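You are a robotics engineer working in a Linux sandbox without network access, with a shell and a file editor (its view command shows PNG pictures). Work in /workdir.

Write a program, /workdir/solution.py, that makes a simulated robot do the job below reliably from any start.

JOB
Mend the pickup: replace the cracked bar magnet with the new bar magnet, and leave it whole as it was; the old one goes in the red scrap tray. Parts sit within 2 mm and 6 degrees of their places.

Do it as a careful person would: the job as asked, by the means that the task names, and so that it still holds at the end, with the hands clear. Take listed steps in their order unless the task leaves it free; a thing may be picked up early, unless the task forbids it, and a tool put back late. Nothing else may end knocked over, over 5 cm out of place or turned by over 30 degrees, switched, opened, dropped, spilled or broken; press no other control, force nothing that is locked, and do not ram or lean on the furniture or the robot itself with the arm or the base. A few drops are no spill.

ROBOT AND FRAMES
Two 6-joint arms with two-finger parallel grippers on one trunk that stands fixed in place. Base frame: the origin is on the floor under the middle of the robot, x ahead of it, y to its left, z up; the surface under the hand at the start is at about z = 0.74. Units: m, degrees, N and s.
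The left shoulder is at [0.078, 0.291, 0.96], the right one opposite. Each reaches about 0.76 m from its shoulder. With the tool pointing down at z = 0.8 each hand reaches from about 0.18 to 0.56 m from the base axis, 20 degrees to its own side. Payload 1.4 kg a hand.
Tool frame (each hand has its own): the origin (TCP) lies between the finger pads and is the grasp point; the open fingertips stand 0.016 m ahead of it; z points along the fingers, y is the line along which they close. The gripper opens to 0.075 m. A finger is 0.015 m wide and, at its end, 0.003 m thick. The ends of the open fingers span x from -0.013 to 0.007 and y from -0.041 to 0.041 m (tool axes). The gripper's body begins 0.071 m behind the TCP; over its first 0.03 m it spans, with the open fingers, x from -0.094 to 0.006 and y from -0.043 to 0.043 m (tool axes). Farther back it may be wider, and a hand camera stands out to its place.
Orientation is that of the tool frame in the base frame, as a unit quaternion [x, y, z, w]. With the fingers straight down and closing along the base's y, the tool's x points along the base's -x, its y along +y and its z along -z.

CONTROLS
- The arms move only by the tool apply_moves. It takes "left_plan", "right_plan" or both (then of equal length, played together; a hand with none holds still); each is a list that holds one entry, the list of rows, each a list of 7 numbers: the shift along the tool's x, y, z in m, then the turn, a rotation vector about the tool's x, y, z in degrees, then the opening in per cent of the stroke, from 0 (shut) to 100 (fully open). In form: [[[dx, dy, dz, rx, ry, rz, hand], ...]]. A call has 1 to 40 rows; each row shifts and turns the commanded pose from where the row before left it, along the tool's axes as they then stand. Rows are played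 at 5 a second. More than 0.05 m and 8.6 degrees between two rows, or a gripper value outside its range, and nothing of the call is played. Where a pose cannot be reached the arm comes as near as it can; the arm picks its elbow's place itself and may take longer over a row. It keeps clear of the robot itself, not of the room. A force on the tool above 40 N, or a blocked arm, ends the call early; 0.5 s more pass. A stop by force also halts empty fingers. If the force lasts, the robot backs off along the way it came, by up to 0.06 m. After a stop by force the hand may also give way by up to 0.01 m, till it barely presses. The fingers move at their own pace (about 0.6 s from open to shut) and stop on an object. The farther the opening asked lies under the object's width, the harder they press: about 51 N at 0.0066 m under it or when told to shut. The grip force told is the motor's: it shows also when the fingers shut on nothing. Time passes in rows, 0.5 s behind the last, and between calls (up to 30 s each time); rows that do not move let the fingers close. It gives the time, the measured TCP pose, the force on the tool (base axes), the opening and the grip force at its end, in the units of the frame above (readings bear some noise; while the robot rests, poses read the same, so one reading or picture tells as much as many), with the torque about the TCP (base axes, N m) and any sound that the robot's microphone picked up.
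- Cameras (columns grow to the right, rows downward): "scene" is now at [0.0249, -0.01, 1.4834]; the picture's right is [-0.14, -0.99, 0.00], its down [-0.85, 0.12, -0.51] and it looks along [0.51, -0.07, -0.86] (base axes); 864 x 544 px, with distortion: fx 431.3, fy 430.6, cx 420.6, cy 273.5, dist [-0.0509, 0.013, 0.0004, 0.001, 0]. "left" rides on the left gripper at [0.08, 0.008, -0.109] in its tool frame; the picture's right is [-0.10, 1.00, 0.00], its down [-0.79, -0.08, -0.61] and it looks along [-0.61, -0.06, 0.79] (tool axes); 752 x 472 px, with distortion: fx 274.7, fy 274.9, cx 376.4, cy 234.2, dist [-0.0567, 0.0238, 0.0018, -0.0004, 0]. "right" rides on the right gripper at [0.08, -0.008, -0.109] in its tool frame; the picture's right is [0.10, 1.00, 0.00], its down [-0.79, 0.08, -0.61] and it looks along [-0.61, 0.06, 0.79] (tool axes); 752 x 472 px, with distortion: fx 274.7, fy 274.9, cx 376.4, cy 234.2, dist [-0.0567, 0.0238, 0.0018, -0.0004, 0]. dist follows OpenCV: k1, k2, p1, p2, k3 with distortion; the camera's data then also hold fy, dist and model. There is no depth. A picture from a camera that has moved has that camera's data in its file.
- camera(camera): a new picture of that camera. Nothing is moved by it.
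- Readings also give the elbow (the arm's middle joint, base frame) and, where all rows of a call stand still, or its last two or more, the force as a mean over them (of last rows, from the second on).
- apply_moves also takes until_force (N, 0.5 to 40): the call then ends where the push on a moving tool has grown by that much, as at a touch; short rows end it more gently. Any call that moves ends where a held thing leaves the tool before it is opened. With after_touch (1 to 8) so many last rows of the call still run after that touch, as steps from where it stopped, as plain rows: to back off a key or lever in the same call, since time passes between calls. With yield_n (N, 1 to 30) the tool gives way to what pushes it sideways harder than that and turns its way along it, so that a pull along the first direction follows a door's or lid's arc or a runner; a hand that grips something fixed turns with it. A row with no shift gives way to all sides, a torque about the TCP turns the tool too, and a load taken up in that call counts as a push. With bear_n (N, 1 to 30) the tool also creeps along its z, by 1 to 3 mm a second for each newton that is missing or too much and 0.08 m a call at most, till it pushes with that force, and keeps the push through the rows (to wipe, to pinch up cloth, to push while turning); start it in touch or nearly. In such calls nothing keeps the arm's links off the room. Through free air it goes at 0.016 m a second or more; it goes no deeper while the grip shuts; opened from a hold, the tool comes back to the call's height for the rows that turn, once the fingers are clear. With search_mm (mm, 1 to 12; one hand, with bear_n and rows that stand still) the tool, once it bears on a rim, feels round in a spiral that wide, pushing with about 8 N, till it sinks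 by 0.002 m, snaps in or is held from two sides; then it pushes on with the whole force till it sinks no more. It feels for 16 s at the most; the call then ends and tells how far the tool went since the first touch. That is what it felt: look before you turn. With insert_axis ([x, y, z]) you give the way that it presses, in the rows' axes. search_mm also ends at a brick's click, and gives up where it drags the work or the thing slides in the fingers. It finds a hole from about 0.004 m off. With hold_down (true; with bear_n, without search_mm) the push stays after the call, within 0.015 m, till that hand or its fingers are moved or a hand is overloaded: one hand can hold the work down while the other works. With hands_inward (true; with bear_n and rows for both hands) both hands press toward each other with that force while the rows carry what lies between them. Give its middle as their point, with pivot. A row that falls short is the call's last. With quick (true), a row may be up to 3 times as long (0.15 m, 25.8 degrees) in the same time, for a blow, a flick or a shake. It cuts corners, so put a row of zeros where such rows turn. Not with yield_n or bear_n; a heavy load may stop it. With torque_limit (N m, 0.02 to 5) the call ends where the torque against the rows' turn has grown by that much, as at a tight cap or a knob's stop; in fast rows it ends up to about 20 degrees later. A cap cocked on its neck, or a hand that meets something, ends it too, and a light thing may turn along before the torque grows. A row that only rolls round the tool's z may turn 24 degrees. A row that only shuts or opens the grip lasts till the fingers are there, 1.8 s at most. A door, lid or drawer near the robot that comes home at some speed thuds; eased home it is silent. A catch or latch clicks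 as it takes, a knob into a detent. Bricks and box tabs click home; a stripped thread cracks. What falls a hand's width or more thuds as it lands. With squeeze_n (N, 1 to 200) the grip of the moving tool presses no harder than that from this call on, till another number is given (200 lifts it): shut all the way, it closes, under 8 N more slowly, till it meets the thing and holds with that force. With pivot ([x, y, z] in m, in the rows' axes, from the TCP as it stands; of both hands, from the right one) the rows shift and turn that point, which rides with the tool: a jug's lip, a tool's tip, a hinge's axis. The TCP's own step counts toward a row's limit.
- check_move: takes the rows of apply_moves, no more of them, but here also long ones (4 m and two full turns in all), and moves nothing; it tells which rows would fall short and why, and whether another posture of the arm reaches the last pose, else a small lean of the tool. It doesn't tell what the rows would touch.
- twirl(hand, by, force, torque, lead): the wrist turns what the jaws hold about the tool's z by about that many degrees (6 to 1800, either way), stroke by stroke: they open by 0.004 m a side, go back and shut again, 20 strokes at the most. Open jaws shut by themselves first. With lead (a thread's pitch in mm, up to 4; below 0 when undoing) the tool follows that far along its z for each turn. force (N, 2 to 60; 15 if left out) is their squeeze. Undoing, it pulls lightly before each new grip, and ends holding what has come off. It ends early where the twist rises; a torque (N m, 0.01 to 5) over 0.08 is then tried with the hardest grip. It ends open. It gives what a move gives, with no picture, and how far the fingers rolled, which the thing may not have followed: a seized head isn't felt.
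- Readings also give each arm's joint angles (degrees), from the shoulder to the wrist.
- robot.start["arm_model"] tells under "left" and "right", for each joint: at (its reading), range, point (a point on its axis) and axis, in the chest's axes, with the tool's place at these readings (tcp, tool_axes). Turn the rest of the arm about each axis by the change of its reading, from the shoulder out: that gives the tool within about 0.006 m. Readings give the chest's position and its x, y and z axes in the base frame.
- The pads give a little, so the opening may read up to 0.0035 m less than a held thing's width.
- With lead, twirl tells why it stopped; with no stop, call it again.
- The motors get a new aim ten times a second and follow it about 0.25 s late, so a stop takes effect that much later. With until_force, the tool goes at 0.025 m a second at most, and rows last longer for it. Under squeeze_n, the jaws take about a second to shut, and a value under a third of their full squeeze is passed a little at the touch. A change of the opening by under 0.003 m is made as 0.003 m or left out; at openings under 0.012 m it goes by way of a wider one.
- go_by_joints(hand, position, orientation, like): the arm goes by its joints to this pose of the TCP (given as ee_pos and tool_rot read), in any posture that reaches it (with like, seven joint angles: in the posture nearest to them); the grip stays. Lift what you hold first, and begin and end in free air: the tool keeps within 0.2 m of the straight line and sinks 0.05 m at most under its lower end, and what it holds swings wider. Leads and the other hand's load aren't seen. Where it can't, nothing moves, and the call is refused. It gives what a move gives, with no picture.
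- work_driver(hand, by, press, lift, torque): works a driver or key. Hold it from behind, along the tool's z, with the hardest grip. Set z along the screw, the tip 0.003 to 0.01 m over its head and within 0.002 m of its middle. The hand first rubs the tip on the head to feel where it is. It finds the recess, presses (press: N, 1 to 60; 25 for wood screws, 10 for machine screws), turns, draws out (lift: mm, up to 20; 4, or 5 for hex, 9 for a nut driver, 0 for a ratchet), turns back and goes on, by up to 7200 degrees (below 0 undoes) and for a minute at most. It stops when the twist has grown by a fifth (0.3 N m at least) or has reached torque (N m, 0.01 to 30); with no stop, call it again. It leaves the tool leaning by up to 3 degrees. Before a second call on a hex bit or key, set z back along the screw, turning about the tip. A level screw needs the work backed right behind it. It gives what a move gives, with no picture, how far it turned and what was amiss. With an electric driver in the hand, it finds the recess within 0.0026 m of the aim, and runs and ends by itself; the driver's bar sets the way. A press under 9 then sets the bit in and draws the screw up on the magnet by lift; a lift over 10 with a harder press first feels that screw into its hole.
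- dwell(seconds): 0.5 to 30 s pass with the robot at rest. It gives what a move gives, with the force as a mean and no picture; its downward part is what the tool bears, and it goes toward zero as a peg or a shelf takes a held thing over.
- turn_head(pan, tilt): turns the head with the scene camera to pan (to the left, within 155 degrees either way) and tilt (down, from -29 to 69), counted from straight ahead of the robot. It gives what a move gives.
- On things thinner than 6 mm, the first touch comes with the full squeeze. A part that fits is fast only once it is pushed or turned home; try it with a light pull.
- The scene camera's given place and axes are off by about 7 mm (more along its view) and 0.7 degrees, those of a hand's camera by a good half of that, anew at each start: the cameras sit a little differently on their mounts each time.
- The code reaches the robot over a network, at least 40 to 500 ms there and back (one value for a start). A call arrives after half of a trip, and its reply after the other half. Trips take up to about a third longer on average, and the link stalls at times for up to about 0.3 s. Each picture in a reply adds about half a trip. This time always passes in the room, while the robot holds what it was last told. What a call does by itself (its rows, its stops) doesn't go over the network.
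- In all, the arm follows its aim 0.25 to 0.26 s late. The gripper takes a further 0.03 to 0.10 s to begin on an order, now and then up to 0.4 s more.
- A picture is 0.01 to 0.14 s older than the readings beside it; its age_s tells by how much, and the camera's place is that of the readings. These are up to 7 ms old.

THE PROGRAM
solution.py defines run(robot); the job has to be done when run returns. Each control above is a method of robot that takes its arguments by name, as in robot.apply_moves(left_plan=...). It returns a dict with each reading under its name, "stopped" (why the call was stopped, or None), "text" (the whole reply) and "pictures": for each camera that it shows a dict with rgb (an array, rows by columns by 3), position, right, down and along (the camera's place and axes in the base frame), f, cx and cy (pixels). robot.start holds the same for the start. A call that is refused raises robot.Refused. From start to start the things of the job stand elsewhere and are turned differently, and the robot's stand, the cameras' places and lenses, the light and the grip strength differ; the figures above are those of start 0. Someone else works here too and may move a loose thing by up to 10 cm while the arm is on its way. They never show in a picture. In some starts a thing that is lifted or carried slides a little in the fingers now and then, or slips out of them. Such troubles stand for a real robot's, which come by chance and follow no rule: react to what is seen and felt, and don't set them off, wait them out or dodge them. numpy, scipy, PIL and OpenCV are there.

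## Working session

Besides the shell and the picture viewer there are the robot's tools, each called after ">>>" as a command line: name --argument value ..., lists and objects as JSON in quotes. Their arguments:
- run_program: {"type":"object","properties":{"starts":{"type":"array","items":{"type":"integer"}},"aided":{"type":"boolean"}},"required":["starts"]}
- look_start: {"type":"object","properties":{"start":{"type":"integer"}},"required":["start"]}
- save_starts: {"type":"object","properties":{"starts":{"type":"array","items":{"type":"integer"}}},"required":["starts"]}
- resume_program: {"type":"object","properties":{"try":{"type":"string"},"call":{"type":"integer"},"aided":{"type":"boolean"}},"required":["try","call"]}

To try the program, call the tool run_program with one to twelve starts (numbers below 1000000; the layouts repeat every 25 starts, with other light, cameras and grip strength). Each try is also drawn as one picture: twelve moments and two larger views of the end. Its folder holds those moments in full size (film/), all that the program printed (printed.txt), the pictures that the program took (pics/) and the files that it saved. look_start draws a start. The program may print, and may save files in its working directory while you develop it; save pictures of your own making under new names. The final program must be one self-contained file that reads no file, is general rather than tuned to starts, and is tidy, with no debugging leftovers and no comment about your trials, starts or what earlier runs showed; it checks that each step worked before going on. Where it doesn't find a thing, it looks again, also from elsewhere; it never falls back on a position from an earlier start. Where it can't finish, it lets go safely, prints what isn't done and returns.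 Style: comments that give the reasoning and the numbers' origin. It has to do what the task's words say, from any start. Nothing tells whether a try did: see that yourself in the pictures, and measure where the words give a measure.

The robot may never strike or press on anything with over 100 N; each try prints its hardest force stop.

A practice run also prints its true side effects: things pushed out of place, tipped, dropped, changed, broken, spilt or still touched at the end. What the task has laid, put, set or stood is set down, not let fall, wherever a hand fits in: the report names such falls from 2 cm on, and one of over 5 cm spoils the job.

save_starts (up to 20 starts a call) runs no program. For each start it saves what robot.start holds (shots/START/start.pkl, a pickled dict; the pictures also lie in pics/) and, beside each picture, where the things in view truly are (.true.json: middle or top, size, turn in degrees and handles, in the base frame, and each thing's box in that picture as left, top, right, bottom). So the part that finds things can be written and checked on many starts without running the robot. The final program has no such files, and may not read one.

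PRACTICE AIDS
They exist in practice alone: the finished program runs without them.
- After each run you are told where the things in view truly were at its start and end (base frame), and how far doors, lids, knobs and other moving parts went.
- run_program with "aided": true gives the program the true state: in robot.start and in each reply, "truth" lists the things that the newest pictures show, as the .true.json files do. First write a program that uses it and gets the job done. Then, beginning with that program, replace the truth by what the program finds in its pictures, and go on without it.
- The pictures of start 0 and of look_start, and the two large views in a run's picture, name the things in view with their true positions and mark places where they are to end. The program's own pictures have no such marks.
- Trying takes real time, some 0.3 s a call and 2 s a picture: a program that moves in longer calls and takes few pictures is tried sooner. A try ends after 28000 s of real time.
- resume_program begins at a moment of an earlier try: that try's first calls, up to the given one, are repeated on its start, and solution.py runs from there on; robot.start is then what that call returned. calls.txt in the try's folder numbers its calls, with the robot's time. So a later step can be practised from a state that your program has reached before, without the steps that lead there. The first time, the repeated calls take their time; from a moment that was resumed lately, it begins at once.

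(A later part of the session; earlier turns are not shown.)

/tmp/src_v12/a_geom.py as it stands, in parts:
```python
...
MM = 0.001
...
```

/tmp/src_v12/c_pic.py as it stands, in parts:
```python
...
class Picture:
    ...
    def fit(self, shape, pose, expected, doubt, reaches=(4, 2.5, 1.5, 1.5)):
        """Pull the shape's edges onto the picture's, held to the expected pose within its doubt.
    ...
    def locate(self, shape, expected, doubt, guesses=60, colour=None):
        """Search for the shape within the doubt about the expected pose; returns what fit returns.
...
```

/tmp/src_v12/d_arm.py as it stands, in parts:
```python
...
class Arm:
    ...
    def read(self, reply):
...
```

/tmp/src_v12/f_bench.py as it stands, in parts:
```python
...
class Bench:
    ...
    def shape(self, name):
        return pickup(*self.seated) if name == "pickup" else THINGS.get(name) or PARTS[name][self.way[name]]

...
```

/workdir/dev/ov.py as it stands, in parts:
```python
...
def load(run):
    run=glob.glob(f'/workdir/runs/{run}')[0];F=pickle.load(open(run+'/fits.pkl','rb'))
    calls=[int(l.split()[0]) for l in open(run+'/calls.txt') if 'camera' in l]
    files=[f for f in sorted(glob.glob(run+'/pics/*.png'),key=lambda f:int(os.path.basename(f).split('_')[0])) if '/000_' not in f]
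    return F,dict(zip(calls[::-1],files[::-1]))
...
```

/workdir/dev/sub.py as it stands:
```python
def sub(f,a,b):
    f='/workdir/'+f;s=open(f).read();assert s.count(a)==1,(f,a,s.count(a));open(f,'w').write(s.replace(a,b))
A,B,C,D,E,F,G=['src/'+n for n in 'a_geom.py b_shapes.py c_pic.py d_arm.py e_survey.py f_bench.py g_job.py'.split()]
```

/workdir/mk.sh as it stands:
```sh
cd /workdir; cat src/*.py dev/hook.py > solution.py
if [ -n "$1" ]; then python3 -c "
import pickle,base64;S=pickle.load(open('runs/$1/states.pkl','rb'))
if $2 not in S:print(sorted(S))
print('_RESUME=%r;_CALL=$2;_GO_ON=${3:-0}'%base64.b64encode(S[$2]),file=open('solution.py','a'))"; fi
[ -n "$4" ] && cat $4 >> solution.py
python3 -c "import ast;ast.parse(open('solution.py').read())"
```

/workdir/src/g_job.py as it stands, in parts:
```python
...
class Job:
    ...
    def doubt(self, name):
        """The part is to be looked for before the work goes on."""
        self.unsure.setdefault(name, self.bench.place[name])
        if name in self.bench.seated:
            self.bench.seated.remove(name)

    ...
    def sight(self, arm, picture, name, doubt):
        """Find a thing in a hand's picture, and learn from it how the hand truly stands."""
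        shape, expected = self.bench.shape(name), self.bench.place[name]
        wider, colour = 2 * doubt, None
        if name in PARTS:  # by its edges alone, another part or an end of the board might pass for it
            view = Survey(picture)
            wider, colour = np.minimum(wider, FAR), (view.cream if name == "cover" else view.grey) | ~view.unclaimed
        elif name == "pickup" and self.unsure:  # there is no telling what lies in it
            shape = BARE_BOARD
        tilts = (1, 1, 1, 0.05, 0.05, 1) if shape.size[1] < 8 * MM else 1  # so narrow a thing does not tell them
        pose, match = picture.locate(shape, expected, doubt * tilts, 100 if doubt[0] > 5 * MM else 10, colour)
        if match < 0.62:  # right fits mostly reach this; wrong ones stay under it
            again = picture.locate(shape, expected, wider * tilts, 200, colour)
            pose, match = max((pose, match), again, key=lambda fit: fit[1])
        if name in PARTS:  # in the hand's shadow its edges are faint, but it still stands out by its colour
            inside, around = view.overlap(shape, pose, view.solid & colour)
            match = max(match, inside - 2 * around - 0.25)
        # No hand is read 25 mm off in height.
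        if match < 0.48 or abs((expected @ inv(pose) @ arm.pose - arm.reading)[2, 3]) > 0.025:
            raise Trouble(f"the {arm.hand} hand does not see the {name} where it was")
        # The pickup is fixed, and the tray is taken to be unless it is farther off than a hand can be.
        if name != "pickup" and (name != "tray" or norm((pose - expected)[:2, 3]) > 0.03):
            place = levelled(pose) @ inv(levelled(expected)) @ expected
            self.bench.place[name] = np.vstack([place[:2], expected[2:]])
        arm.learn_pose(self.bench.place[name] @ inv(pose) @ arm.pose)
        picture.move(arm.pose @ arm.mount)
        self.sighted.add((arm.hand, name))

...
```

```bash
cd /workdir && grep -a -v 'nudge\|move ' runs/067_start151/log.txt | awk '$1>=168 && $1<=260' | sed 's/\.0 / /g;s/  */ /g' | cut -c1-220; python3 dev/ov.py 067_start151 4 1.6 134 136 144 146; grep -a -v 'nudge\|move ' runs/066_start151/log.txt | awk '$1>=141 && $1<=160' | sed 's/\.0 / /g;s/  */ /g' | cut -c1-220
```

```text
168 382 steer -4.9 -5 h27 y-0.9 | 1 0.6 h24 y-0 | 0.1 5.4 h20 y-0.1 | -0 3 h13 y0.5 | -1 0.1 h9 y0.1 m0.71 tilt -0.1 0.2 elbow 65
172 390 grip 0 -> 55.3
174 392 see magnet/side 0.39 0 -3 -0 0.3 -0.2 0.1
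176 394 SLID 0 7.2 -4 7.8 -0.3 0.3 0.85 
176 394 LAY 445.5 -24.5 741.9 -24 -58 124.5
176 394 travel left err 6.3 -1.9 -0.7 1.1 2.1 -1.2
186 415 grip 69.3 -> 69.2
187 417 INSPECT new magnet 445.5 -26 740 0 0 134.5
187 417 travel left err 6.3 -1.9 -0.7 1.1 2.1 -1.2
188 426 travel right err 9.7 -15.8 -8.1 -3.1 3.4 2.6
190 435 grip 75 -> 74.9
191 435 see tray 0.65 1.2 -5.2 -7 1.1 0.1 0.0
191 435 in seat new magnet 0.41
191 435 MADE OUT new magnet merit 0.87 way 0 454.5 -23.2 740 0 0 -46.5 
191 435 TRANSFER new magnet -> pickup
191 435 PICK new magnet left lean 10 ends False off 0 way 0 at 454.5 -23.2 740 0 0 133.5
192 443 grip 21.3 -> 21.1
192 443 travel right err 17.1 -14.4 1.2 -3.1 4.5 2.6
193 450 travel left err 6.3 -1.9 -0.7 1.1 2.1 -1.2
195 458 see magnet 0.92 1.2 8.4 2.9 0 0 1.0
201 465 steer -0.5 0.3 h25 y-0.1 | 2 -0.6 h13 y-0.3 | 0.6 -1 h3 y0.1 m0.82 tilt 0.4 0.2 elbow 58
205 472 grip 0 -> 11.8
207 474 see magnet 0.72 -1.6 0.1 0 -0 1.3 0.0
209 477 INSERT
209 477 travel left err 6.3 -1.9 -4.5 1.1 2.1 -1.2
212 488 see P0 0.86 -5.2 1 -3.7 -0.6 0.6 0.6
222 499 steer -3.4 -0.9 h24 y0.3 | 1.1 0.3 h21 y-0.2 | 0.3 0.9 h8 y0.3 | 0.3 0.8 h8 y0 | -0.2 0.6 h6 y-0 m0.84 tilt 0 0.3 elbow 60
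225 504 see P0 0.83 -0.1 0.2 -0.2 -0 0 -0.1
225 504 LANDED -0.3 -0.5 0 -0.3 0.1 -0.1 
227 507 grip 21.3 -> 21.7
229 509 see P1 0.81 0 -0.6 1.2 0.1 -0.1 0.1
229 509 in seat new magnet 0.78
229 509 TRANSFER bobbin -> pickup
229 509 PICK bobbin left lean 10 ends False off 0 way 0 at 528.3 376.3 740 -0 -0 -90.5
230 510 grip 43.1 -> 42.6
230 510 travel left err 4.6 -3.3 -2 0.6 1.7 -1.2
233 524 see bobbin 0.75 -4.6 -0.9 -1.6 -0.2 -0 1.2
239 531 steer -0.5 -1 h25 y-0.3 | 0.8 -0 h16 y0.3 | 0.9 0.2 h5 y0.1 m0.69 tilt -0.5 1 elbow 70
243 539 grip 0 -> 28.7
245 541 see bobbin 0.71 -0.3 -0.1 -0 -0 0.1 0.1
247 543 INSERT
247 543 travel left err 4.3 -3.1 0.3 0.5 1.5 -1.2
250 549 see P1 0.81 1.6 -2.3 0.8 -0.3 -1.1 0.0
260 561 steer -1.3 -1.2 h25 y-0.5 | -0.5 -1.1 h19 y-0.2 | -0.2 -0.4 h15 y0.2 | 0.8 0.2 h5 y-0.2 | -0.7 0.3 h5 y-0 m0.81 tilt 0.4 0.5 elbow 59
141 328 see magnet 0.79 0.7 -0.2 2.4 0 0 0.6
141 328 TRANSFER new magnet -> pickup
141 328 PICK new magnet left lean 15 ends False off 0 way 0 at 528.1 123.5 740 0 0 -13.6
142 332 grip 21.3 -> 23.6
142 332 travel right err 9.8 -15.9 -9.4 -3.3 3.3 2.8
143 341 travel left err 10.9 -2.3 -2.5 3.3 0.8 -0.8
145 348 see magnet 0.59 2.7 0.9 2 0 0 -0.4
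145 348 see magnet 0.59 2.7 0.9 2 0 0 -0.4
151 356 steer 3.3 0.3 h23 y0 | -0.4 0.5 h12 y-0 | -0.6 0.6 h8 y0.1 m0.54 tilt 0.4 0.9 elbow 71
154 362 grip 0 -> 11.6
156 364 see magnet 0.51 1.6 -0.1 0 0 0.2 0.1
158 366 SLID 0.7 0 0 0.1 -1.8 0.4 0.68 
158 366 INSERT
158 366 travel left err 10.8 -2.3 -4.3 3.3 0.8 -0.8
```

View /workdir/pics/m1.png

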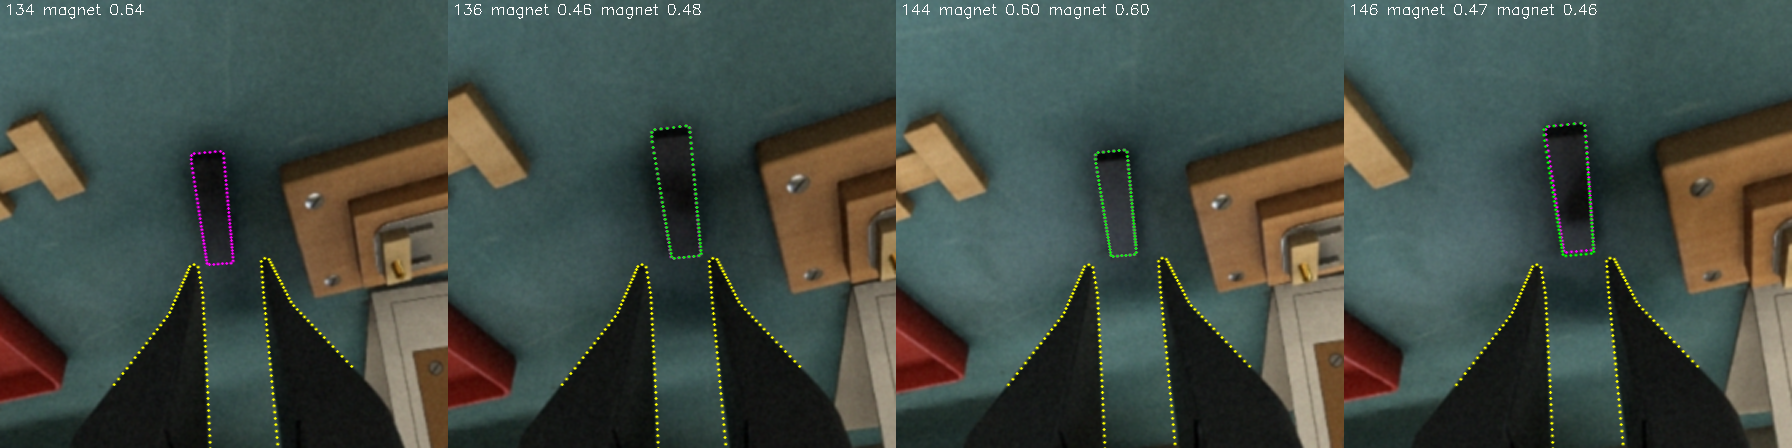

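```bash
cd /workdir && cat src/c_pic.py src/e_survey.py; for d in runs/05[4-9]_* runs/06*; do grep -a -H -B2 -A1 'TROUBLE the .* does not see' $d/log.txt | grep -a 'see \|steer' | sed 's/\.0 / /g;s/  */ /g;s/runs.//;s/.log.txt//' | awk '{s=$0; if (length(s)>150) s=substr(s,1,40) "..." substr(s,length(s)-50); print s}'; done
```

```text
# ---------------------------------------------------------------- finding a known shape in a picture

class Picture:
    """A picture, and the pose of its camera in the base frame."""

    def __init__(self, data, pose=None):
        self.rgb = cv2.GaussianBlur(data["rgb"].astype(np.float32), (0, 0), 0.6)
        # Grain is mostly one of brightness, so differences of colour count for more at an edge.
        self.vivid = self.rgb + 2 * (self.rgb - self.rgb.mean(2, keepdims=True))
        self.size = np.array(self.rgb.shape[1::-1])
        self.focal = np.array([data["f"], data["fy"]])
        self.centre = np.array([data["cx"], data["cy"]])
        self.dist = np.array(data["dist"], float)
        axes = Rotation.from_matrix(np.array([data["right"], data["down"], data["along"]]).T)
        self.pose = frame(data["position"], axes.as_rotvec()) if pose is None else pose
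        self.in_front = []  # (shape, pose, margin) of things that may hide what is sought

    def move(self, pose):
        """The camera turned out to be at this pose; what is in front of it goes along."""
        self.in_front = [(shape, pose @ inv(self.pose) @ place, margin) for shape, place, margin in self.in_front]
        self.pose = pose

    def project(self, pose, points):
        """The pixels of points that are given in the frame pose."""
        x, y, z = apply(inv(self.pose) @ pose, points).T
        x, y = x / np.maximum(z, 0.01), y / np.maximum(z, 0.01)
        k1, k2, p1, p2, k3 = self.dist
        r = x * x + y * y
        scale = 1 + r * (k1 + r * (k2 + r * k3))
        return np.c_[x * scale + 2 * p1 * x * y + p2 * (r + 2 * x * x),
                     y * scale + 2 * p2 * x * y + p1 * (r + 2 * y * y)] * self.focal + self.centre

    def on_level(self, pixels, z):
        """Where the rays of these pixels meet the height z, as x and y."""
        plain = (np.reshape(pixels, (-1, 1, 2)) - self.centre) / self.focal
        rays = cv2.undistortPoints(plain, np.eye(3), self.dist)[:, 0]
        rays = np.c_[rays, np.ones(len(rays))] @ self.pose[:3, :3].T
        eye = self.pose[:3, 3]
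        return eye[:2] + rays[:, :2] * (z - eye[2]) / np.minimum(rays[:, 2:], -1e-3)

    def shows(self, pose, points):
        """Which points lie in the picture with nothing known in front of them."""
        pixels = self.project(pose, points)
        seen = ((pixels > 3) & (pixels < self.size - 4)).all(1)
        for shape, place, margin in self.in_front:
            back = inv(place)
            seen &= ~shape.hides((back @ self.pose)[:3, 3], apply(back @ pose, points), margin)
        return seen

    def visible_edges(self, shape, pose):
        """The points and directions of the shape's edges that this camera sees."""
        eye = (inv(pose) @ self.pose)[:3, 3]
        view = eye - shape.points
        keep = np.flatnonzero((shape.face_a * view).sum(1) * (shape.face_b * view).sum(1) <= 0)
        keep = keep[~shape.hides(eye, shape.points[keep], -0.2 * MM)]
        keep = keep[self.shows(pose, shape.points[keep])]
        return shape.points[keep], shape.along[keep]

    def edge_normals(self, pose, points, along):
        pixels = self.project(pose, points)
        step = self.project(pose, points + 0.1 * MM * along) - pixels
        return pixels, step[:, ::-1] * (-1, 1) / (norm(step, axis=1)[:, None] + 1e-12)

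    def colours(self, pixels):
        return cv2.remap(self.vivid, pixels.astype(np.float32), None, cv2.INTER_LINEAR,
                         borderMode=cv2.BORDER_REPLICATE)

    def nearest_edges(self, pixels, normals, reach):
        """For each pixel the best edge within reach along its normal, and how clear it is (0 to 1)."""
        steps = np.arange(-reach - 1.5, reach + 1.51, 0.5)
        lines = pixels[:, None] + steps[:, None] * normals[:, None]
        beside = (normals[:, ::-1] * (-1, 1))[:, None]
        profile = sum(self.colours(lines + k * beside) for k in (-1, 0, 1)) / 3
        slope = norm(profile[:, 2:] - profile[:, :-2], axis=2)
        before, here, after, steps = slope[:, :-2], slope[:, 1:-1], slope[:, 2:], steps[2:-2]
        merit = ((here >= before) & (here > after)) * np.sqrt(here) * np.exp(-(steps / reach) ** 2)
        best = np.arange(len(pixels)), merit.argmax(1)
        a, b, c = before[best], here[best], after[best]
        offset = steps[best[1]] + 0.25 * (a - c) / np.minimum(a - 2 * b + c, -1e-6)  # top of a parabola
        clear = (merit[best] > 0) * np.clip((b - 4) / 16, 0, 1)  # grain reaches 4 grey levels a pixel
        return pixels + (clear > 0)[:, None] * offset[:, None] * normals, clear

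    def fit(self, shape, pose, expected, doubt, reaches=(4, 2.5, 1.5, 1.5)):
        """Pull the shape's edges onto the picture's, held to the expected pose within its doubt.

        Returns the pose and the share of the visible edges that then lie on an edge."""
        for reach in reaches:
            points, along = self.visible_edges(shape, pose)
            if len(points) < 15:
                return pose, 0.0
            pixels, normals = self.edge_normals(pose, points, along)
            found, clear = self.nearest_edges(pixels, normals, reach)

            def misfit(trial):
                return ((self.project(trial, points) - found) * normals).sum(1)

            error = misfit(pose)
            slopes = np.array([misfit(pose @ frame(d[:3], d[3:])) - error for d in 1e-5 * np.eye(6)]).T / 1e-5
            off, step = twist(inv(expected) @ pose), np.zeros(6)
            for _ in range(4):
                weight = clear / (1 + ((error + slopes @ step) / (0.3 * reach)) ** 2)
                step = -np.linalg.solve(slopes.T @ (slopes * weight[:, None]) + np.diag(doubt ** -2),
                                        slopes.T @ (weight * error) + off * doubt ** -2)
            pose = pose @ frame(step[:3], step[3:])
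        return pose, float(np.mean(np.sqrt(clear) * np.exp(-(misfit(pose) / 0.8) ** 2)))

    def edge_maps(self):
        """How much of an edge there is near each pixel, for eight directions of its normal."""
        dx, dy = (cv2.Sobel(self.vivid, cv2.CV_32F, i, 1 - i, scale=1 / 8) for i in (1, 0))
        xx, xy, yy = (dx * dx).sum(2), (dx * dy).sum(2), (dy * dy).sum(2)
        turns = np.arange(8, dtype=np.float32) * np.float32(np.pi / 8)
        across = [np.sqrt(np.abs(c * c * xx + 2 * c * s * xy + s * s * yy))
                  for c, s in zip(np.cos(turns), np.sin(turns))]
        pure = [np.maximum(across[k] - 1.5 * across[k - 4], 0) for k in range(8)]
        return np.array([cv2.GaussianBlur(p / (p + 8), (0, 0), 1.2) for p in pure])

    def locate(self, shape, expected, doubt, guesses=60, colour=None):
        """Search for the shape within the doubt about the expected pose; returns what fit returns.

        Each guess at its pose is slid over the picture, and the best few are fitted. As the outline changes
        with the place, the later guesses are made round the best one so far. Given a mask of the shape's
        colour, a match counts only as far as the shape's top lies on that mask."""
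        points, along = self.visible_edges(shape, expected)
        if len(points) < 15:
            return expected, 0.0
        middle = points.mean(0)
        few = slice(None, None, 1 + len(points) // 150)
        points, along = points[few], along[few]
        # The shifts square to the line of sight that move the shape by one column and one row.
        sight = (inv(expected) @ self.pose)[:3, 3] - middle
        rate = (self.project(expected, middle + MM * np.eye(3)) - self.project(expected, middle[None])).T / MM
        per_pixel = inv(np.vstack([rate, sight]))[:, :2]
        half = np.clip(3 * norm(rate * doubt[:3], axis=1), 3, 70).astype(int)
        pad = 140
        if not hasattr(self, "maps"):
            self.maps = np.pad(self.edge_maps(), ((0, 0), (pad, pad), (pad, pad)), constant_values=0.1)
        top = shape.size * [(x, y, 1) for x in np.linspace(-0.7, 0.7, 6) for y in (-0.5, 0.5)]
        colour = None if colour is None else np.pad(colour.astype(np.float32), pad)

        def mean_at(maps, pixels, half_u, half_v):
            pixels = np.clip(pixels.round(), -60, self.size + 60).astype(int) + pad
            return sum(values[v - half_v:v + half_v + 1, u - half_u:u + half_u + 1]
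                       for values, (u, v) in zip(maps, pixels)) / len(pixels)

        def in_colour(pose, half_u=0, half_v=0):
            if colour is None:
                return np.ones(1)
            return np.minimum(1, mean_at([colour] * len(top), self.project(pose, top), half_u, half_v) / 0.65)

        def slide(guess, half_u, half_v):
            pixels, normals = self.edge_normals(expected @ guess, points, along)
            ways = np.round(np.arctan2(normals[:, 1], normals[:, 0]) * 8 / np.pi).astype(int) % 8
            score = mean_at([self.maps[way] for way in ways], pixels, half_u, half_v)
            score = score * in_colour(expected @ guess, half_u, half_v)
            shifts = np.stack(np.meshgrid(np.arange(-half_u, half_u + 1), np.arange(-half_v, half_v + 1)), -1)
            shifts = shifts @ per_pixel.T
            score = score - 0.002 * (((shifts + guess[:3, 3]) / doubt[:3]) ** 2).sum(2)
            best = np.unravel_index(score.argmax(), score.shape)
            return score[best] - 0.002 * np.sum((twist(guess) / doubt)[3:] ** 2), frame(shifts[best]) @ guess

        ranked = [slide(np.eye(4), *half)]
        for k, step in enumerate(np.random.default_rng(0).normal(size=(2 * guesses, 6)) * doubt):
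            near = k >= guesses
            start = ranked[k % 5][1] if near else np.eye(4)
            if near:
                step = step * 0.5
                step[:3] = sight * (step[:3] @ sight) / (sight @ sight)
            guess = start @ frame(middle + step[:3], step[3:]) @ frame(-middle)
            ranked = sorted([*ranked, slide(guess, *np.minimum(half, 15 if near else 70))], key=lambda entry: -entry[0])
        fits = [self.fit(shape, expected @ guess, expected, doubt) for _, guess in ranked[:2 + guesses // 15]]
        return max(((pose, match * in_colour(pose).item()) for pose, match in fits),
                   key=lambda fit: fit[1] - 0.003 * np.sum((twist(inv(expected) @ fit[0]) / doubt) ** 2))


# ---------------------------------------------------------------- things on the table, by their colours

class Survey:
    """A picture, sorted by colour and searched for things that lie on the table."""

    CELL = 2 * MM
    ORIGIN = np.array([0.05, -0.6])  # the map covers all that the arms can reach
    SIZE = (450, 650)
    CELLS = np.indices(SIZE).reshape(2, -1).T * CELL + ORIGIN

    def __init__(self, picture, whole_table=False):
        self.picture = picture
        red, green, blue = cv2.split(cv2.GaussianBlur(picture.rgb, (0, 0), 0.7) + 4)
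        warmth, yellow, light = np.log(2 * red / (green + blue)), np.log(green / blue), red + green + blue
        # The teal table top fills most of the space before the robot; other colours are taken against it.
        grid = np.mgrid[:picture.size[0]:6, :picture.size[1]:6].reshape(2, -1).T
        ahead = tuple(grid[(np.abs(picture.on_level(grid, TABLE) - (0.48, 0.05)) < (0.18, 0.35)).all(1)].T[::-1])
        warmth = warmth - np.percentile(warmth[ahead], 20)
        yellow = yellow - np.median(yellow[ahead][warmth[ahead] < 0.1])
        self.light = light = light / np.median(light[ahead][warmth[ahead] < 0.1])
        # In warmth, grey then lies at 0.3 to 0.45, cream at 0.5 to 0.6, the board's wood at 0.8 and red at 1.1.
        self.bare = (warmth < 0.15) & (light > 0.3) & (light < 1.7)
        self.other = ~self.bare
        if whole_table:  # then the room round it is left out
            self.other &= self.filled(cv2.convexHull(cv2.findNonZero(self.largest(self.bare).astype(np.uint8))))
        self.solid = self.other & (warmth > 0.24)  # unlike the table in deep shade
        self.red = self.other & (warmth > 0.65) & (yellow < 0.23)
        self.dull = self.other & ~self.red
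        plain = self.other & (warmth < 0.69)
        self.cream = plain & ((yellow > 0.17) | (red > 254))  # overexposed, it turns white
        self.grey = plain & (~self.cream | (light < 0.6) & (yellow < 0.25))  # rust is as yellow, but darker
        self.tint = warmth + yellow  # under 0.36 for the new magnet, over 0.48 for the rusty one
        self.unclaimed = np.ones(light.shape, bool)
        for shape, pose, margin in picture.in_front:
            self.claim(shape, pose, 1 + int(margin * picture.focal[0] / norm((pose - picture.pose)[:3, 3])))

    @staticmethod
    def largest(mask):
        mask = cv2.morphologyEx(mask.astype(np.uint8), cv2.MORPH_OPEN, np.ones((5, 5)))
        _, labels, stats, _ = cv2.connectedComponentsWithStats(mask, connectivity=4)
        return labels == 1 + stats[1:, cv2.CC_STAT_AREA].argmax()

    def pixels(self, pose, points):
        """The rows and columns at which these points show."""
        return tuple(np.clip(self.picture.project(pose, points).round(), 0, self.picture.size - 1).astype(int).T[::-1])

    def filled(self, outline, grow=0):
        inside = cv2.fillConvexPoly(np.zeros(self.light.shape, np.uint8), outline, 1)
        return cv2.dilate(inside, np.ones((2 * grow + 1,) * 2)) > 0

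    def silhouette(self, corners, pose, grow=0):
        pixels = np.clip(self.picture.project(pose, corners).round(), -1e4, 1e4)
        return self.filled(cv2.convexHull(pixels.astype(np.int32)), grow)

    def colour(self, name):
        return self.cream if name == "cover" else self.grey & (self.light < (0.85 if name == "bobbin" else 1.15))

    def claim(self, shape, pose, grow=1):
        for low, high, _ in shape.pieces:
            self.unclaimed &= ~self.silhouette(np.r_[low, high], pose, grow)

    def along(self, values, pose, shape):
        """The values along the middle line of a part's top."""
        return values[self.pixels(pose, np.linspace((-0.022, 0, shape.size[2]), (0.022, 0, shape.size[2]), 60))]

    def from_above(self, mask, height=0.0):
        """A mask of the picture as a map (rows along x, columns along y) at a height over the table."""
        pixels = self.picture.project(np.eye(4), np.c_[self.CELLS, np.full(len(self.CELLS), TABLE + height)])
        return cv2.remap(mask.astype(np.float32), pixels.reshape(*self.SIZE, 2).astype(np.float32), None,
                         cv2.INTER_LINEAR)

    def patches(self, mask, half_x, half_y, height, count, near=None):
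        """The poses at which an oblong of this size is best filled by the mask, with the table round it."""
        filled = self.from_above(mask & self.unclaimed, height)
        empty = self.from_above(self.bare + 0.6 * (self.other & ~mask), height)
        reach = int((np.hypot(half_x, half_y) + 0.02) / self.CELL)
        x, y = np.mgrid[-reach:reach + 1, -reach:reach + 1] * self.CELL
        best, yaws = np.zeros(self.SIZE), np.zeros(self.SIZE)
        for yaw in np.arange(-180, 0, 6) * DEG:
            out = np.maximum(np.abs(x * np.cos(yaw) + y * np.sin(yaw)) - half_x,
                             np.abs(y * np.cos(yaw) - x * np.sin(yaw)) - half_y)
            inside, around = out < 0, (out > 0.004) & (out < 0.014)
            score = (cv2.filter2D(filled, -1, inside / inside.sum())
                     * (0.2 + 0.8 * cv2.filter2D(empty, -1, around / around.sum())))
            yaws[score > best] = yaw
            best = np.maximum(best, score)
        if near is not None:
            best *= (norm(self.CELLS - near, axis=1) < 0.12).reshape(self.SIZE)
        found = []
        while len(found) < count and best.max() > 0.25:
            cell = np.unravel_index(best.argmax(), self.SIZE)
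            found.append((flat(*(self.ORIGIN + np.multiply(cell, self.CELL)), yaws[cell]), best.max()))
            cv2.circle(best, (int(cell[1]), int(cell[0])), int(half_x / self.CELL), 0, -1)
        return found

    def find(self, shape, mask, least=0.55):
        """The pose of an upright thing of this shape and colour, or None; its pixels then count as taken."""
        half_x, half_y, height = shape.size
        doubt = spread(8, 6, 0.5, 0.2, 0.2, 4)
        if shape is LEAFLET:  # only the strip along its front foot lies near the table
            half_y, height, doubt = 0.02, 0, spread(12, 12, 5, 0.4, 0.4, 2)
        best, best_merit = None, 0
        for pose, fill in self.patches(mask, half_x, half_y, min(height, 0.03) / 2, 3):
            if pose[:2, 1] @ pose[:2, 3] < 0:  # y is to point away from the robot
                pose = turned(pose, 2)
            pose, match = self.picture.locate(shape, pose, doubt, 30)
            if match > least and match * fill > best_merit:
                best, best_merit = levelled(pose), match * fill
        if best is not None:
            self.claim(shape, best)
        return best

    def overlap(self, shape, pose, mask):
        """The shares of the shape's silhouette, and of a band round it, that the mask covers."""
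        inside, near, far = (self.silhouette(shape.corners, pose, grow) & self.unclaimed for grow in (0, 2, 7))
        return [mask[area].sum() / (1 + area.sum()) for area in (inside, far & ~near)]

    def fallen(self, name, mask, near, settled):
        """Guesses at a part that has fallen: which way up it lies, its pose, and how well that fits.

        An outline hardly tells a part's tilt and distance, so these are taken from how it would come to rest."""
        # Only the cover has another outline when it is upside down.
        starts = [(UPRIGHT, 0), (ON_SIDE, 0), (ON_SIDE, 2)] + [(UPSIDE_DOWN, 0)] * (name == "cover")
        for spot, _ in self.patches(mask, *PARTS[name][UPRIGHT].size[:2], 0.015, 3, near):
            for way, quarters in starts:
                shape, level = PARTS[name][way], turned(spot, quarters)
                for doubt in spread(9, 9, 1.5, 1, 1, 7), spread(3.6, 3.6, 0.6, 0.4, 0.4, 3):
                    level, match = self.picture.locate(shape, level, doubt, 20)
                fits = [(levelled(level), match)]
                for pose in turned(spot, quarters), level:
                    for doubt in spread(9, 9, 5, 8, 8, 10), spread(4, 4, 2, 4, 4, 4), spread(2, 2, 1, 2, 2, 2):
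                        pose, match = self.picture.locate(shape, settled(shape, pose), doubt, 20)
                    fits.append((pose, match))
                for pose, match in fits:
                    inside, around = self.overlap(shape, pose, mask)
                    yield way, pose, pose is fits[0][0], match * inside * (1 - around / 2)


054_start111-100 242 see magnet 0.83 -5 -8.3 32.9 0 -0 1.8
054_start111:100 242 TROUBLE the right hand does not see the cracked magnet where it was
056_start112-128 274 see magnet 0.79 0.2 -6.8 -4.3 0 -0 -0.3
056_start112:130 277 TROUBLE the right hand does not see the new magnet where it was
056_start112-130 277 steer m0.00 tilt -3.5 18.6 elbow 107
056_start119- 95 209 see magnet 0.00 36.7 17.1 19.3 -0 -0 1.7
056_start119- 95 209 see magnet 0.00 36.4 17.1 19.5 0 0.1 1.5
056_start119: 95 209 TROUBLE the left hand does not see the new magnet where it was
056_start120-124 301 see magnet 0.59 -3.6 2.7 -1.3 0 0 0.1
056_start120:128 309 TROUBLE the left hand does not see the new magnet where it was
056_start120-128 309 steer 0.6 -1.1 h23 y-0.2 m0.47 tilt 0.7 0.6 elbow 91
056_start120-136 342 see magnet 0.50 -3.8 3 -0.5 -0 0 -0.3
056_start120-136 342 see magnet 0.50 -3.8 3 -0.5 0 0 -0.2
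056_start120:138 346 TROUBLE the left hand does not see the new magnet where it was
056_start120-138 346 steer m0.48 tilt -0.7 -3 elbow 96
056_start120-149 398 see magnet 0.51 -1.9 5.8 4.4 0 0 -1.0
056_start120-149 398 see magnet 0.51 -1.9 5.8 4.4 0 -0 -1.0
056_start120:151 403 TROUBLE the left hand does not see the new magnet where it was
056_start120-151 403 steer m0.43 tilt -2.6 -7.3 elbow 101
056_start120-162 454 see magnet 0.56 -2.1 5.2 3.4 0 0 -0.3
056_start120:166 461 TROUBLE the left hand does not see the new magnet where it was
056_start120-166 461 steer 0 1.3 h23 y0.3 m0.47 tilt 0.7 0.9 elbow 91
056_start120-177 512 see magnet 0.52 -1.7 5.7 4.3 0 0 -0.3
056_start120-177 512 see magnet 0.52 -1.7 5.7 4.3 0 0 -0.3
056_start120:179 517 TROUBLE the left hand does not see the new magnet where it was
056_start120-179 517 steer m0.46 tilt -0.6 -3 elbow 95
056_start120-190 569 see magnet 0.51 -1.8 5.9 4.3 0 0 -1.1
056_start120-190 569 see magnet 0.51 -1.8 5.9 4.3 0 0 -1.1
056_start120:192 574 TROUBLE the left hand does not see the new magnet where it was
056_start120-192 574 steer m0.46 tilt -3.8 -11 elbow 107
056_start120-203 625 see magnet 0.52 -1.8 5.6 3.9 0 0 -1.0
056_start120-203 625 see magnet 0.52 -1.7 5.6 3.8 0 0 -1.0
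056_start120:205 630 TROUBLE the left hand does not see the new magnet where it was
056_start120-205 630 steer m0.46 tilt -2.3 -6.9 elbow 101
056_start120-216 681 see magnet 0.54 -2.1 4.8 3.5 0 0 -0.2
056_start120:220 689 TROUBLE the left hand does not see the new magnet where it was
056_start120-220 689 steer -1.4 0.4 h25 y0.2 m0.46 tilt 0.5 0.7 elbow 90
056_start120-231 742 see magnet 0.58 -1.7 5.4 4.2 0 0 -0.7
056_start120:235 750 TROUBLE the left hand does not see the new magnet where it was
056_start120-235 750 steer 0.7 0.6 h20 y0.5 m0.46 tilt 1.2 1.7 elbow 98
057_start124-128 258 see magnet 0.08 35.2 3.2 31.8 -0 -0 0.2
057_start124-128 258 see magnet 0.68 51.7 -18.9 42.6 0 0 -4.1
057_start124:128 258 TROUBLE the left hand does not see the new magnet where it was
057_start127-128 259 see magnet 0.80 -5.5 2.7 -1.2 0 0 -0.2
057_start127:130 262 TROUBLE the left hand does not see the new magnet where it was
057_start127-130 262 steer m0.00 tilt 12.3 18.5 elbow 94
057_start132-144 301 see bobbin 0.88 -2.3 1.5 0.4 0.1 1.3 0.3
057_start132:146 304 TROUBLE the left hand does not see the bobbin where it was
057_start132-146 304 steer m0.00 tilt 20 1.7 elbow 78
057_start135-232 523 see P2 0.41 3 -0.9 -0.2 -0.6 -0 -0.3
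057_start135-232 523 see P2 0.41 2.8 -0.9 -0.1 -0.5 -0 -0.3
057_start135:232 523 TROUBLE the left hand does not see the pickup where it was
057_start135:248 567 TROUBLE the left hand does not see the pickup where it was
057_start135-248 567 steer -0.7 -2 h31 y-0.7 | 1.7 -0.7 h22 y-0 | 0.8 1.2 h17 y0.2 m0.47 tilt -0.9 -1.1 elbow 47
057_start135:262 610 TROUBLE the left hand does not see the pickup where it was
057_start135-262 610 steer -2.8 -0.3 h27 y-0.3 | 1.4 0.4 h13 y-0 m0.48 tilt -0.7 0.1 elbow 50
057_start135:276 652 TROUBLE the left hand does not see the pickup where it was
057_start135-276 652 steer -1.2 -1.9 h23 y-0.2 | 1.8 -1.3 h14 y-0.1 m0.48 tilt -0.8 0.1 elbow 48
057_start135-297 705 see P2 0.46 -2.5 0.5 0.1 -0.2 -0.3 0.3
057_start135-297 705 see P2 0.46 -2.5 0.5 0.1 -0.2 -0.3 0.3
057_start135:297 705 TROUBLE the left hand does not see the pickup where it was
057_start135-305 742 see magnet 0.02 0.5 0.6 1.2 0 -0 0.2
057_start135-305 742 see magnet 0.03 0.7 1.2 1.6 -0 -0 0.7
057_start135:305 742 TROUBLE the left hand does not see the cracked magnet where it was
057_start135-329 837 see magnet 0.25 65.3 -5 -28.8 -0 -0 0.6
057_start135-329 837 see magnet 0.26 65.3 -5 -28.8 -0 -0 0.6
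057_start135:329 837 TROUBLE the left hand does not see the cracked magnet where it was
057_start135-347 903 see magnet 0.04 -0.3 -0.5 -0.2 0 0 -0.2
057_start135-347 903 see magnet 0.03 -0.1 -0.6 -0 0 0 -0.2
057_start135:347 903 TROUBLE the left hand does not see the cracked magnet where it was
058_start135:231 513 TROUBLE the left hand does not see the pickup where it was
058_start135-231 513 steer -6 -0.5 h27 y-0.4 | 0.6 -0.4 h25 y-0.3 | 2.8 -0.6 h14 y0 m0.48 tilt -0.1 -1 elbow 50
058_start135:249 558 TROUBLE the left hand does not see the pickup where it was
058_start135-249 558 steer 0.9 -1.1 h29 y-0.5 | 0.5 0.6 h23 y0.2 | 0.9 0.6 h17 y0.3 | -0 0.7 h14 y-0.1 m0.45 tilt -0.5 -0.4 elbow 47
059_start0-236 542 see magnet/side 0.13 2.4 -7.1 -0.8 0 0 -0.9
059_start0-236 542 see magnet/side 0.13 3.7 -7.1 -0.6 0 0 -1.0
059_start0:236 542 TROUBLE the right hand does not see the new magnet where it was
059_start0:256 606 TROUBLE the right hand does not see the new magnet where it was
059_start0-256 606 steer -4.5 0 h27 y0.3 | 0.3 0.4 h24 y-0.1 | 0.8 0.6 h13 y0 m0.45 tilt -0.3 0.1 elbow 70
059_start0:284 680 TROUBLE the right hand does not see the new magnet where it was
059_start0-284 680 steer -0.7 -0.4 h22 y...-0 | -6.9 2.8 h16 y0.2 m0.62 tilt 2.4 -3.1 elbow 76
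059_start0-296 737 see magnet/side 0.00 -0 -7.1 0.6 0 0 -0.8
059_start0-296 737 see magnet/side 0.00 0 -7.1 0.6 0 0 -0.8
059_start0:296 737 TROUBLE the right hand does not see the new magnet where it was
059_start0-308 794 see magnet/side 0.44 8.2 5.3 15 0 -0 -1.4
059_start0-308 794 see magnet/side 0.43 8.2 5.3 14.9 0 -0 -1.4
059_start0:308 794 TROUBLE the right hand does not see the new magnet where it was
059_start0-320 850 see magnet/side 0.79 4.3 29.5 -11.8 0 0 -1.3
059_start0:320 850 TROUBLE the right hand does not see the new magnet where it was
059_start21-245 470 see cover/down 0.78 21.2 -8.2 14.1 1.5 6.8 -0.6
059_start21:247 473 TROUBLE the left hand does not see the cover where it was
059_start21-247 473 steer m0.56 tilt -14.8 5 elbow 104
059_start21-599 1354 see cover/side 0.43 0.5 -0.1 0.2 -1.1 0 0.1
059_start21-599 1354 see cover/side 0.53 -14.8 -0.3 -5.7 -1.1 -0.3 0.1
059_start21:599 1354 TROUBLE the right hand does not see the cover where it was
059_start8-143 281 see bobbin 0.92 -2.7 -0.8 -2.3 0.8 -1 0.2
059_start8:145 284 TROUBLE the left hand does not see the bobbin where it was
059_start8-145 284 steer m0.00 tilt 0.6 0.8 elbow 76
061_start144-133 252 see bobbin 0.82 45.6 -41.6 41.7 -0.3 3 -1.4
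061_start144:133 252 TROUBLE the left hand does not see the bobbin where it was
061_start146-130 254 see magnet 0.00 -0 0.3 0 -0 -0 0.0
061_start146-130 254 see magnet 0.00 -0 0.3 0 -0 0 -0.0
061_start146:130 254 TROUBLE the left hand does not see the new magnet where it was
061_start147-285 607 see P2 0.54 -3.9 -16.5 -14.5 -3.7 1.9 -0.4
061_start147-285 607 see P2 0.55 -4 -16.5 -14.6 -3.8 2.1 -0.5
061_start147:287 611 TROUBLE the left hand does not see the pickup where it was
061_start147-287 611 steer m0.09 tilt -2.6 -8.7 elbow 18
066_start173- 29 63 see P3 0.46 -0.4 -0.2 0.4 -0.4 -0.6 0.0
066_start173- 29 63 see P3 0.43 -0.3 -0.4 0.1 -1.7 -0.7 -0.1
066_start173: 29 63 TROUBLE the left hand does not see the pickup where it was
066_start197-332 664 see bobbin 0.79 4.9 -6.4 -6.7 -0.1 -1.5 0.6
066_start197:334 666 TROUBLE the left hand does not see the bobbin where it was
066_start197-334 666 steer m0.18 tilt -4 2.1 elbow 96
067_start151-134 286 see magnet 0.64 -0.8 -4.5 -1.4 -0 -0 -1.3
067_start151:136 288 TROUBLE the left hand does not see the new magnet where it was
067_start151-136 288 steer m0.48 tilt 1.6 9.5 elbow 68
067_start151-144 314 see magnet 0.60 3.5 -4.9 -5.8 -0 0 -0.5
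067_start151-144 314 see magnet 0.60 3.5 -4.9 -5.8 -0 0 -0.5
067_start151:146 317 TROUBLE the left hand does not see the new magnet where it was
067_start151-146 317 steer m0.46 tilt 1 5.1 elbow 76
```

```bash
cd /workdir && cat > dev/j1.py <<'E'
exec(open('/workdir/dev/u.py').read())
import collections
rows=[]
for run in sorted(glob.glob('/workdir/runs/05[4-9]_*')+glob.glob('/workdir/runs/06*')):
    try:F=pickle.load(open(run+'/fits.pkl','rb'))
    except Exception:continue
    for a,b in zip(F,F[1:]):
        if a[0] and 'scene' not in a[0] and a[0]==b[0] and a[1]==b[1] and np.allclose(a[2],b[2]) and a[4]<0.62 and np.allclose(a[5],b[5]) and len(a[6])==len(b[6]):
            d=lambda f:(f[3]-f[2])[:3,3]*1000
            if 0.25<max(a[4],b[4])<0.5 and (a[1][0]=='P' or not run.split('/')[-1].startswith(('059','060','055'))):
                rows.append((run.split('/')[-1],a[0],a[1],round(a[4],2),round(b[4],2),round(norm(d(a)),1),round(norm(d(b)),1)))
print(len(rows))
for r in rows[:110]:print(*r)
E
python3 dev/j1.py
```

```text
33
056_start120 126_left magnet 0.49 0.49 0.6 0.7
056_start120 128_left magnet 0.47 0.47 1.8 1.9
056_start120 136_left magnet 0.5 0.5 4.9 4.9
056_start120 138_left magnet 0.48 0.48 2.2 2.3
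056_start120 151_left magnet 0.43 0.43 1.3 1.3
056_start120 166_left magnet 0.46 0.47 2.7 2.8
056_start120 179_left magnet 0.45 0.46 1.2 1.3
056_start120 192_left magnet 0.45 0.46 2.1 2.4
056_start120 205_left magnet 0.46 0.46 1.8 1.9
056_start120 220_left magnet 0.46 0.46 0.3 0.4
056_start120 233_left magnet 0.48 0.48 1.3 1.4
056_start120 235_left magnet 0.45 0.46 3.0 3.1
057_start124 078_left magnet 0.34 0.42 0.4 6.8
057_start135 135_left magnet 0.47 0.47 8.3 8.3
057_start135 137_left magnet 0.36 0.37 0.9 1.3
057_start135 139_left magnet 0.38 0.39 0.4 0.8
057_start135 141_left magnet 0.42 0.42 2.2 2.3
057_start135 229_left P2 0.49 0.49 0.5 0.5
057_start135 232_left P2 0.41 0.41 3.1 3.0
057_start135 248_left P2 0.47 0.47 2.5 2.5
057_start135 262_left P2 0.47 0.48 0.6 0.6
057_start135 276_left P2 0.47 0.48 0.4 0.4
057_start135 294_left P2 0.49 0.49 0.1 0.1
057_start135 297_left P2 0.46 0.46 2.5 2.5
057_start135 329_left magnet 0.25 0.26 71.5 71.5
058_start135 231_left P2 0.48 0.48 0.5 0.6
058_start135 249_left P2 0.45 0.45 2.7 2.7
061_start147 145_right magnet 0.5 0.5 0.4 0.4
066_start173 029_left P3 0.46 0.43 0.6 0.5
066_start173 107_left magnet 0.32 0.46 0.5 4.9
066_start173 107_left magnet 0.46 0.44 4.9 1.5
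067_start151 136_left magnet 0.46 0.48 0.3 0.3
067_start151 146_left magnet 0.47 0.46 0.6 5.5
```

```bash
cd /workdir && python3 - <<'E'
exec(open('dev/sub.py').read())
sub(G,'''        tilts = (1, 1, 1, 0.05, 0.05, 1) if shape.size[1] < 8 * MM else 1  # so narrow a thing does not tell them
        pose, match = picture.locate(shape, expected, doubt * tilts, 100 if doubt[0] > 5 * MM else 10, colour)
        if match < 0.62:  # right fits mostly reach this; wrong ones stay under it
            again = picture.locate(shape, expected, wider * tilts, 200, colour)
            pose, match = max((pose, match), again, key=lambda fit: fit[1])
''','''        tilts = (1, 1, 1, 0.05, 0.05, 1) if shape.size[1] < 8 * MM else 1  # so narrow a thing does not tell them
        afresh = doubt[0] > 5 * MM
        pose, match = picture.locate(shape, expected, doubt * tilts, 100 if afresh else 10, colour)
        if match < 0.62:  # right fits mostly reach this; wrong ones stay under it
            again = picture.locate(shape, expected, wider * tilts, 200, colour)
            if again[1] > match + 0.03:
                pose, match = again
''')
sub(G,'''        # No hand is read 25 mm off in height.
        if match < 0.48 or abs((expected @ inv(pose) @ arm.pose - arm.reading)[2, 3]) > 0.025:
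''','''        # A faint fit will do if it bears out the one before; where a thing is gone, the match is under 0.2.
        least = 0.48 if afresh or norm((pose - expected)[:3, 3]) > 5 * MM else 0.35
        too_high = abs((expected @ inv(pose) @ arm.pose - arm.reading)[2, 3]) > 0.025  # no hand is read so far off
        if match < least or too_high:
''')
E
sed -i 's/too_high = abs/off_level = abs/; s/or too_high:/or off_level:/' src/g_job.py; grep -n 'off_level' src/g_job.py; awk 'length>120' src/*.py; sh mk.sh 067_start151 129 1
```

```text
150:        off_level = abs((expected @ inv(pose) @ arm.pose - arm.reading)[2, 3]) > 0.025  # no hand is read so far off
151:        if match < least or off_level:
```

>>> resume_program --try "runs/067_start151" --call 129

```text
start 151: the program ran to its end; ended at 487 s after 122 calls; force stops 0; side effects: none; picture: runs/068_start151/film.png
truly, at the start (base frame, m): new bar magnet middle [0.523, 0.129, 0.743], turned 166.0 degrees; wound bobbin middle [0.545, 0.23, 0.782], turned -90.0 degrees; pickup cover middle [0.545, 0.23, 0.779], turned -90.0 degrees; red scrap tray top [0.555, -0.06, 0.744], turned -90.0 degrees; magnet rest middle [0.475, 0.06, 0.744], turned -90.0 degrees; red scrap tray middle [0.555, -0.06, 0.752], turned -90.0 degrees
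truly, at the end (base frame, m): wound bobbin middle [0.545, 0.23, 0.782], turned -89.0 degrees; pickup cover middle [0.545, 0.23, 0.779], turned -90.0 degrees; cracked bar magnet middle [0.559, -0.057, 0.747], turned -1.0 degrees; red scrap tray top [0.555, -0.06, 0.744], turned -90.0 degrees
Done: the new magnet is in the pickup, and the cracked one is in the scrap tray.
```

```bash
cd /workdir && sh mk.sh
```

```text
(no output)
```

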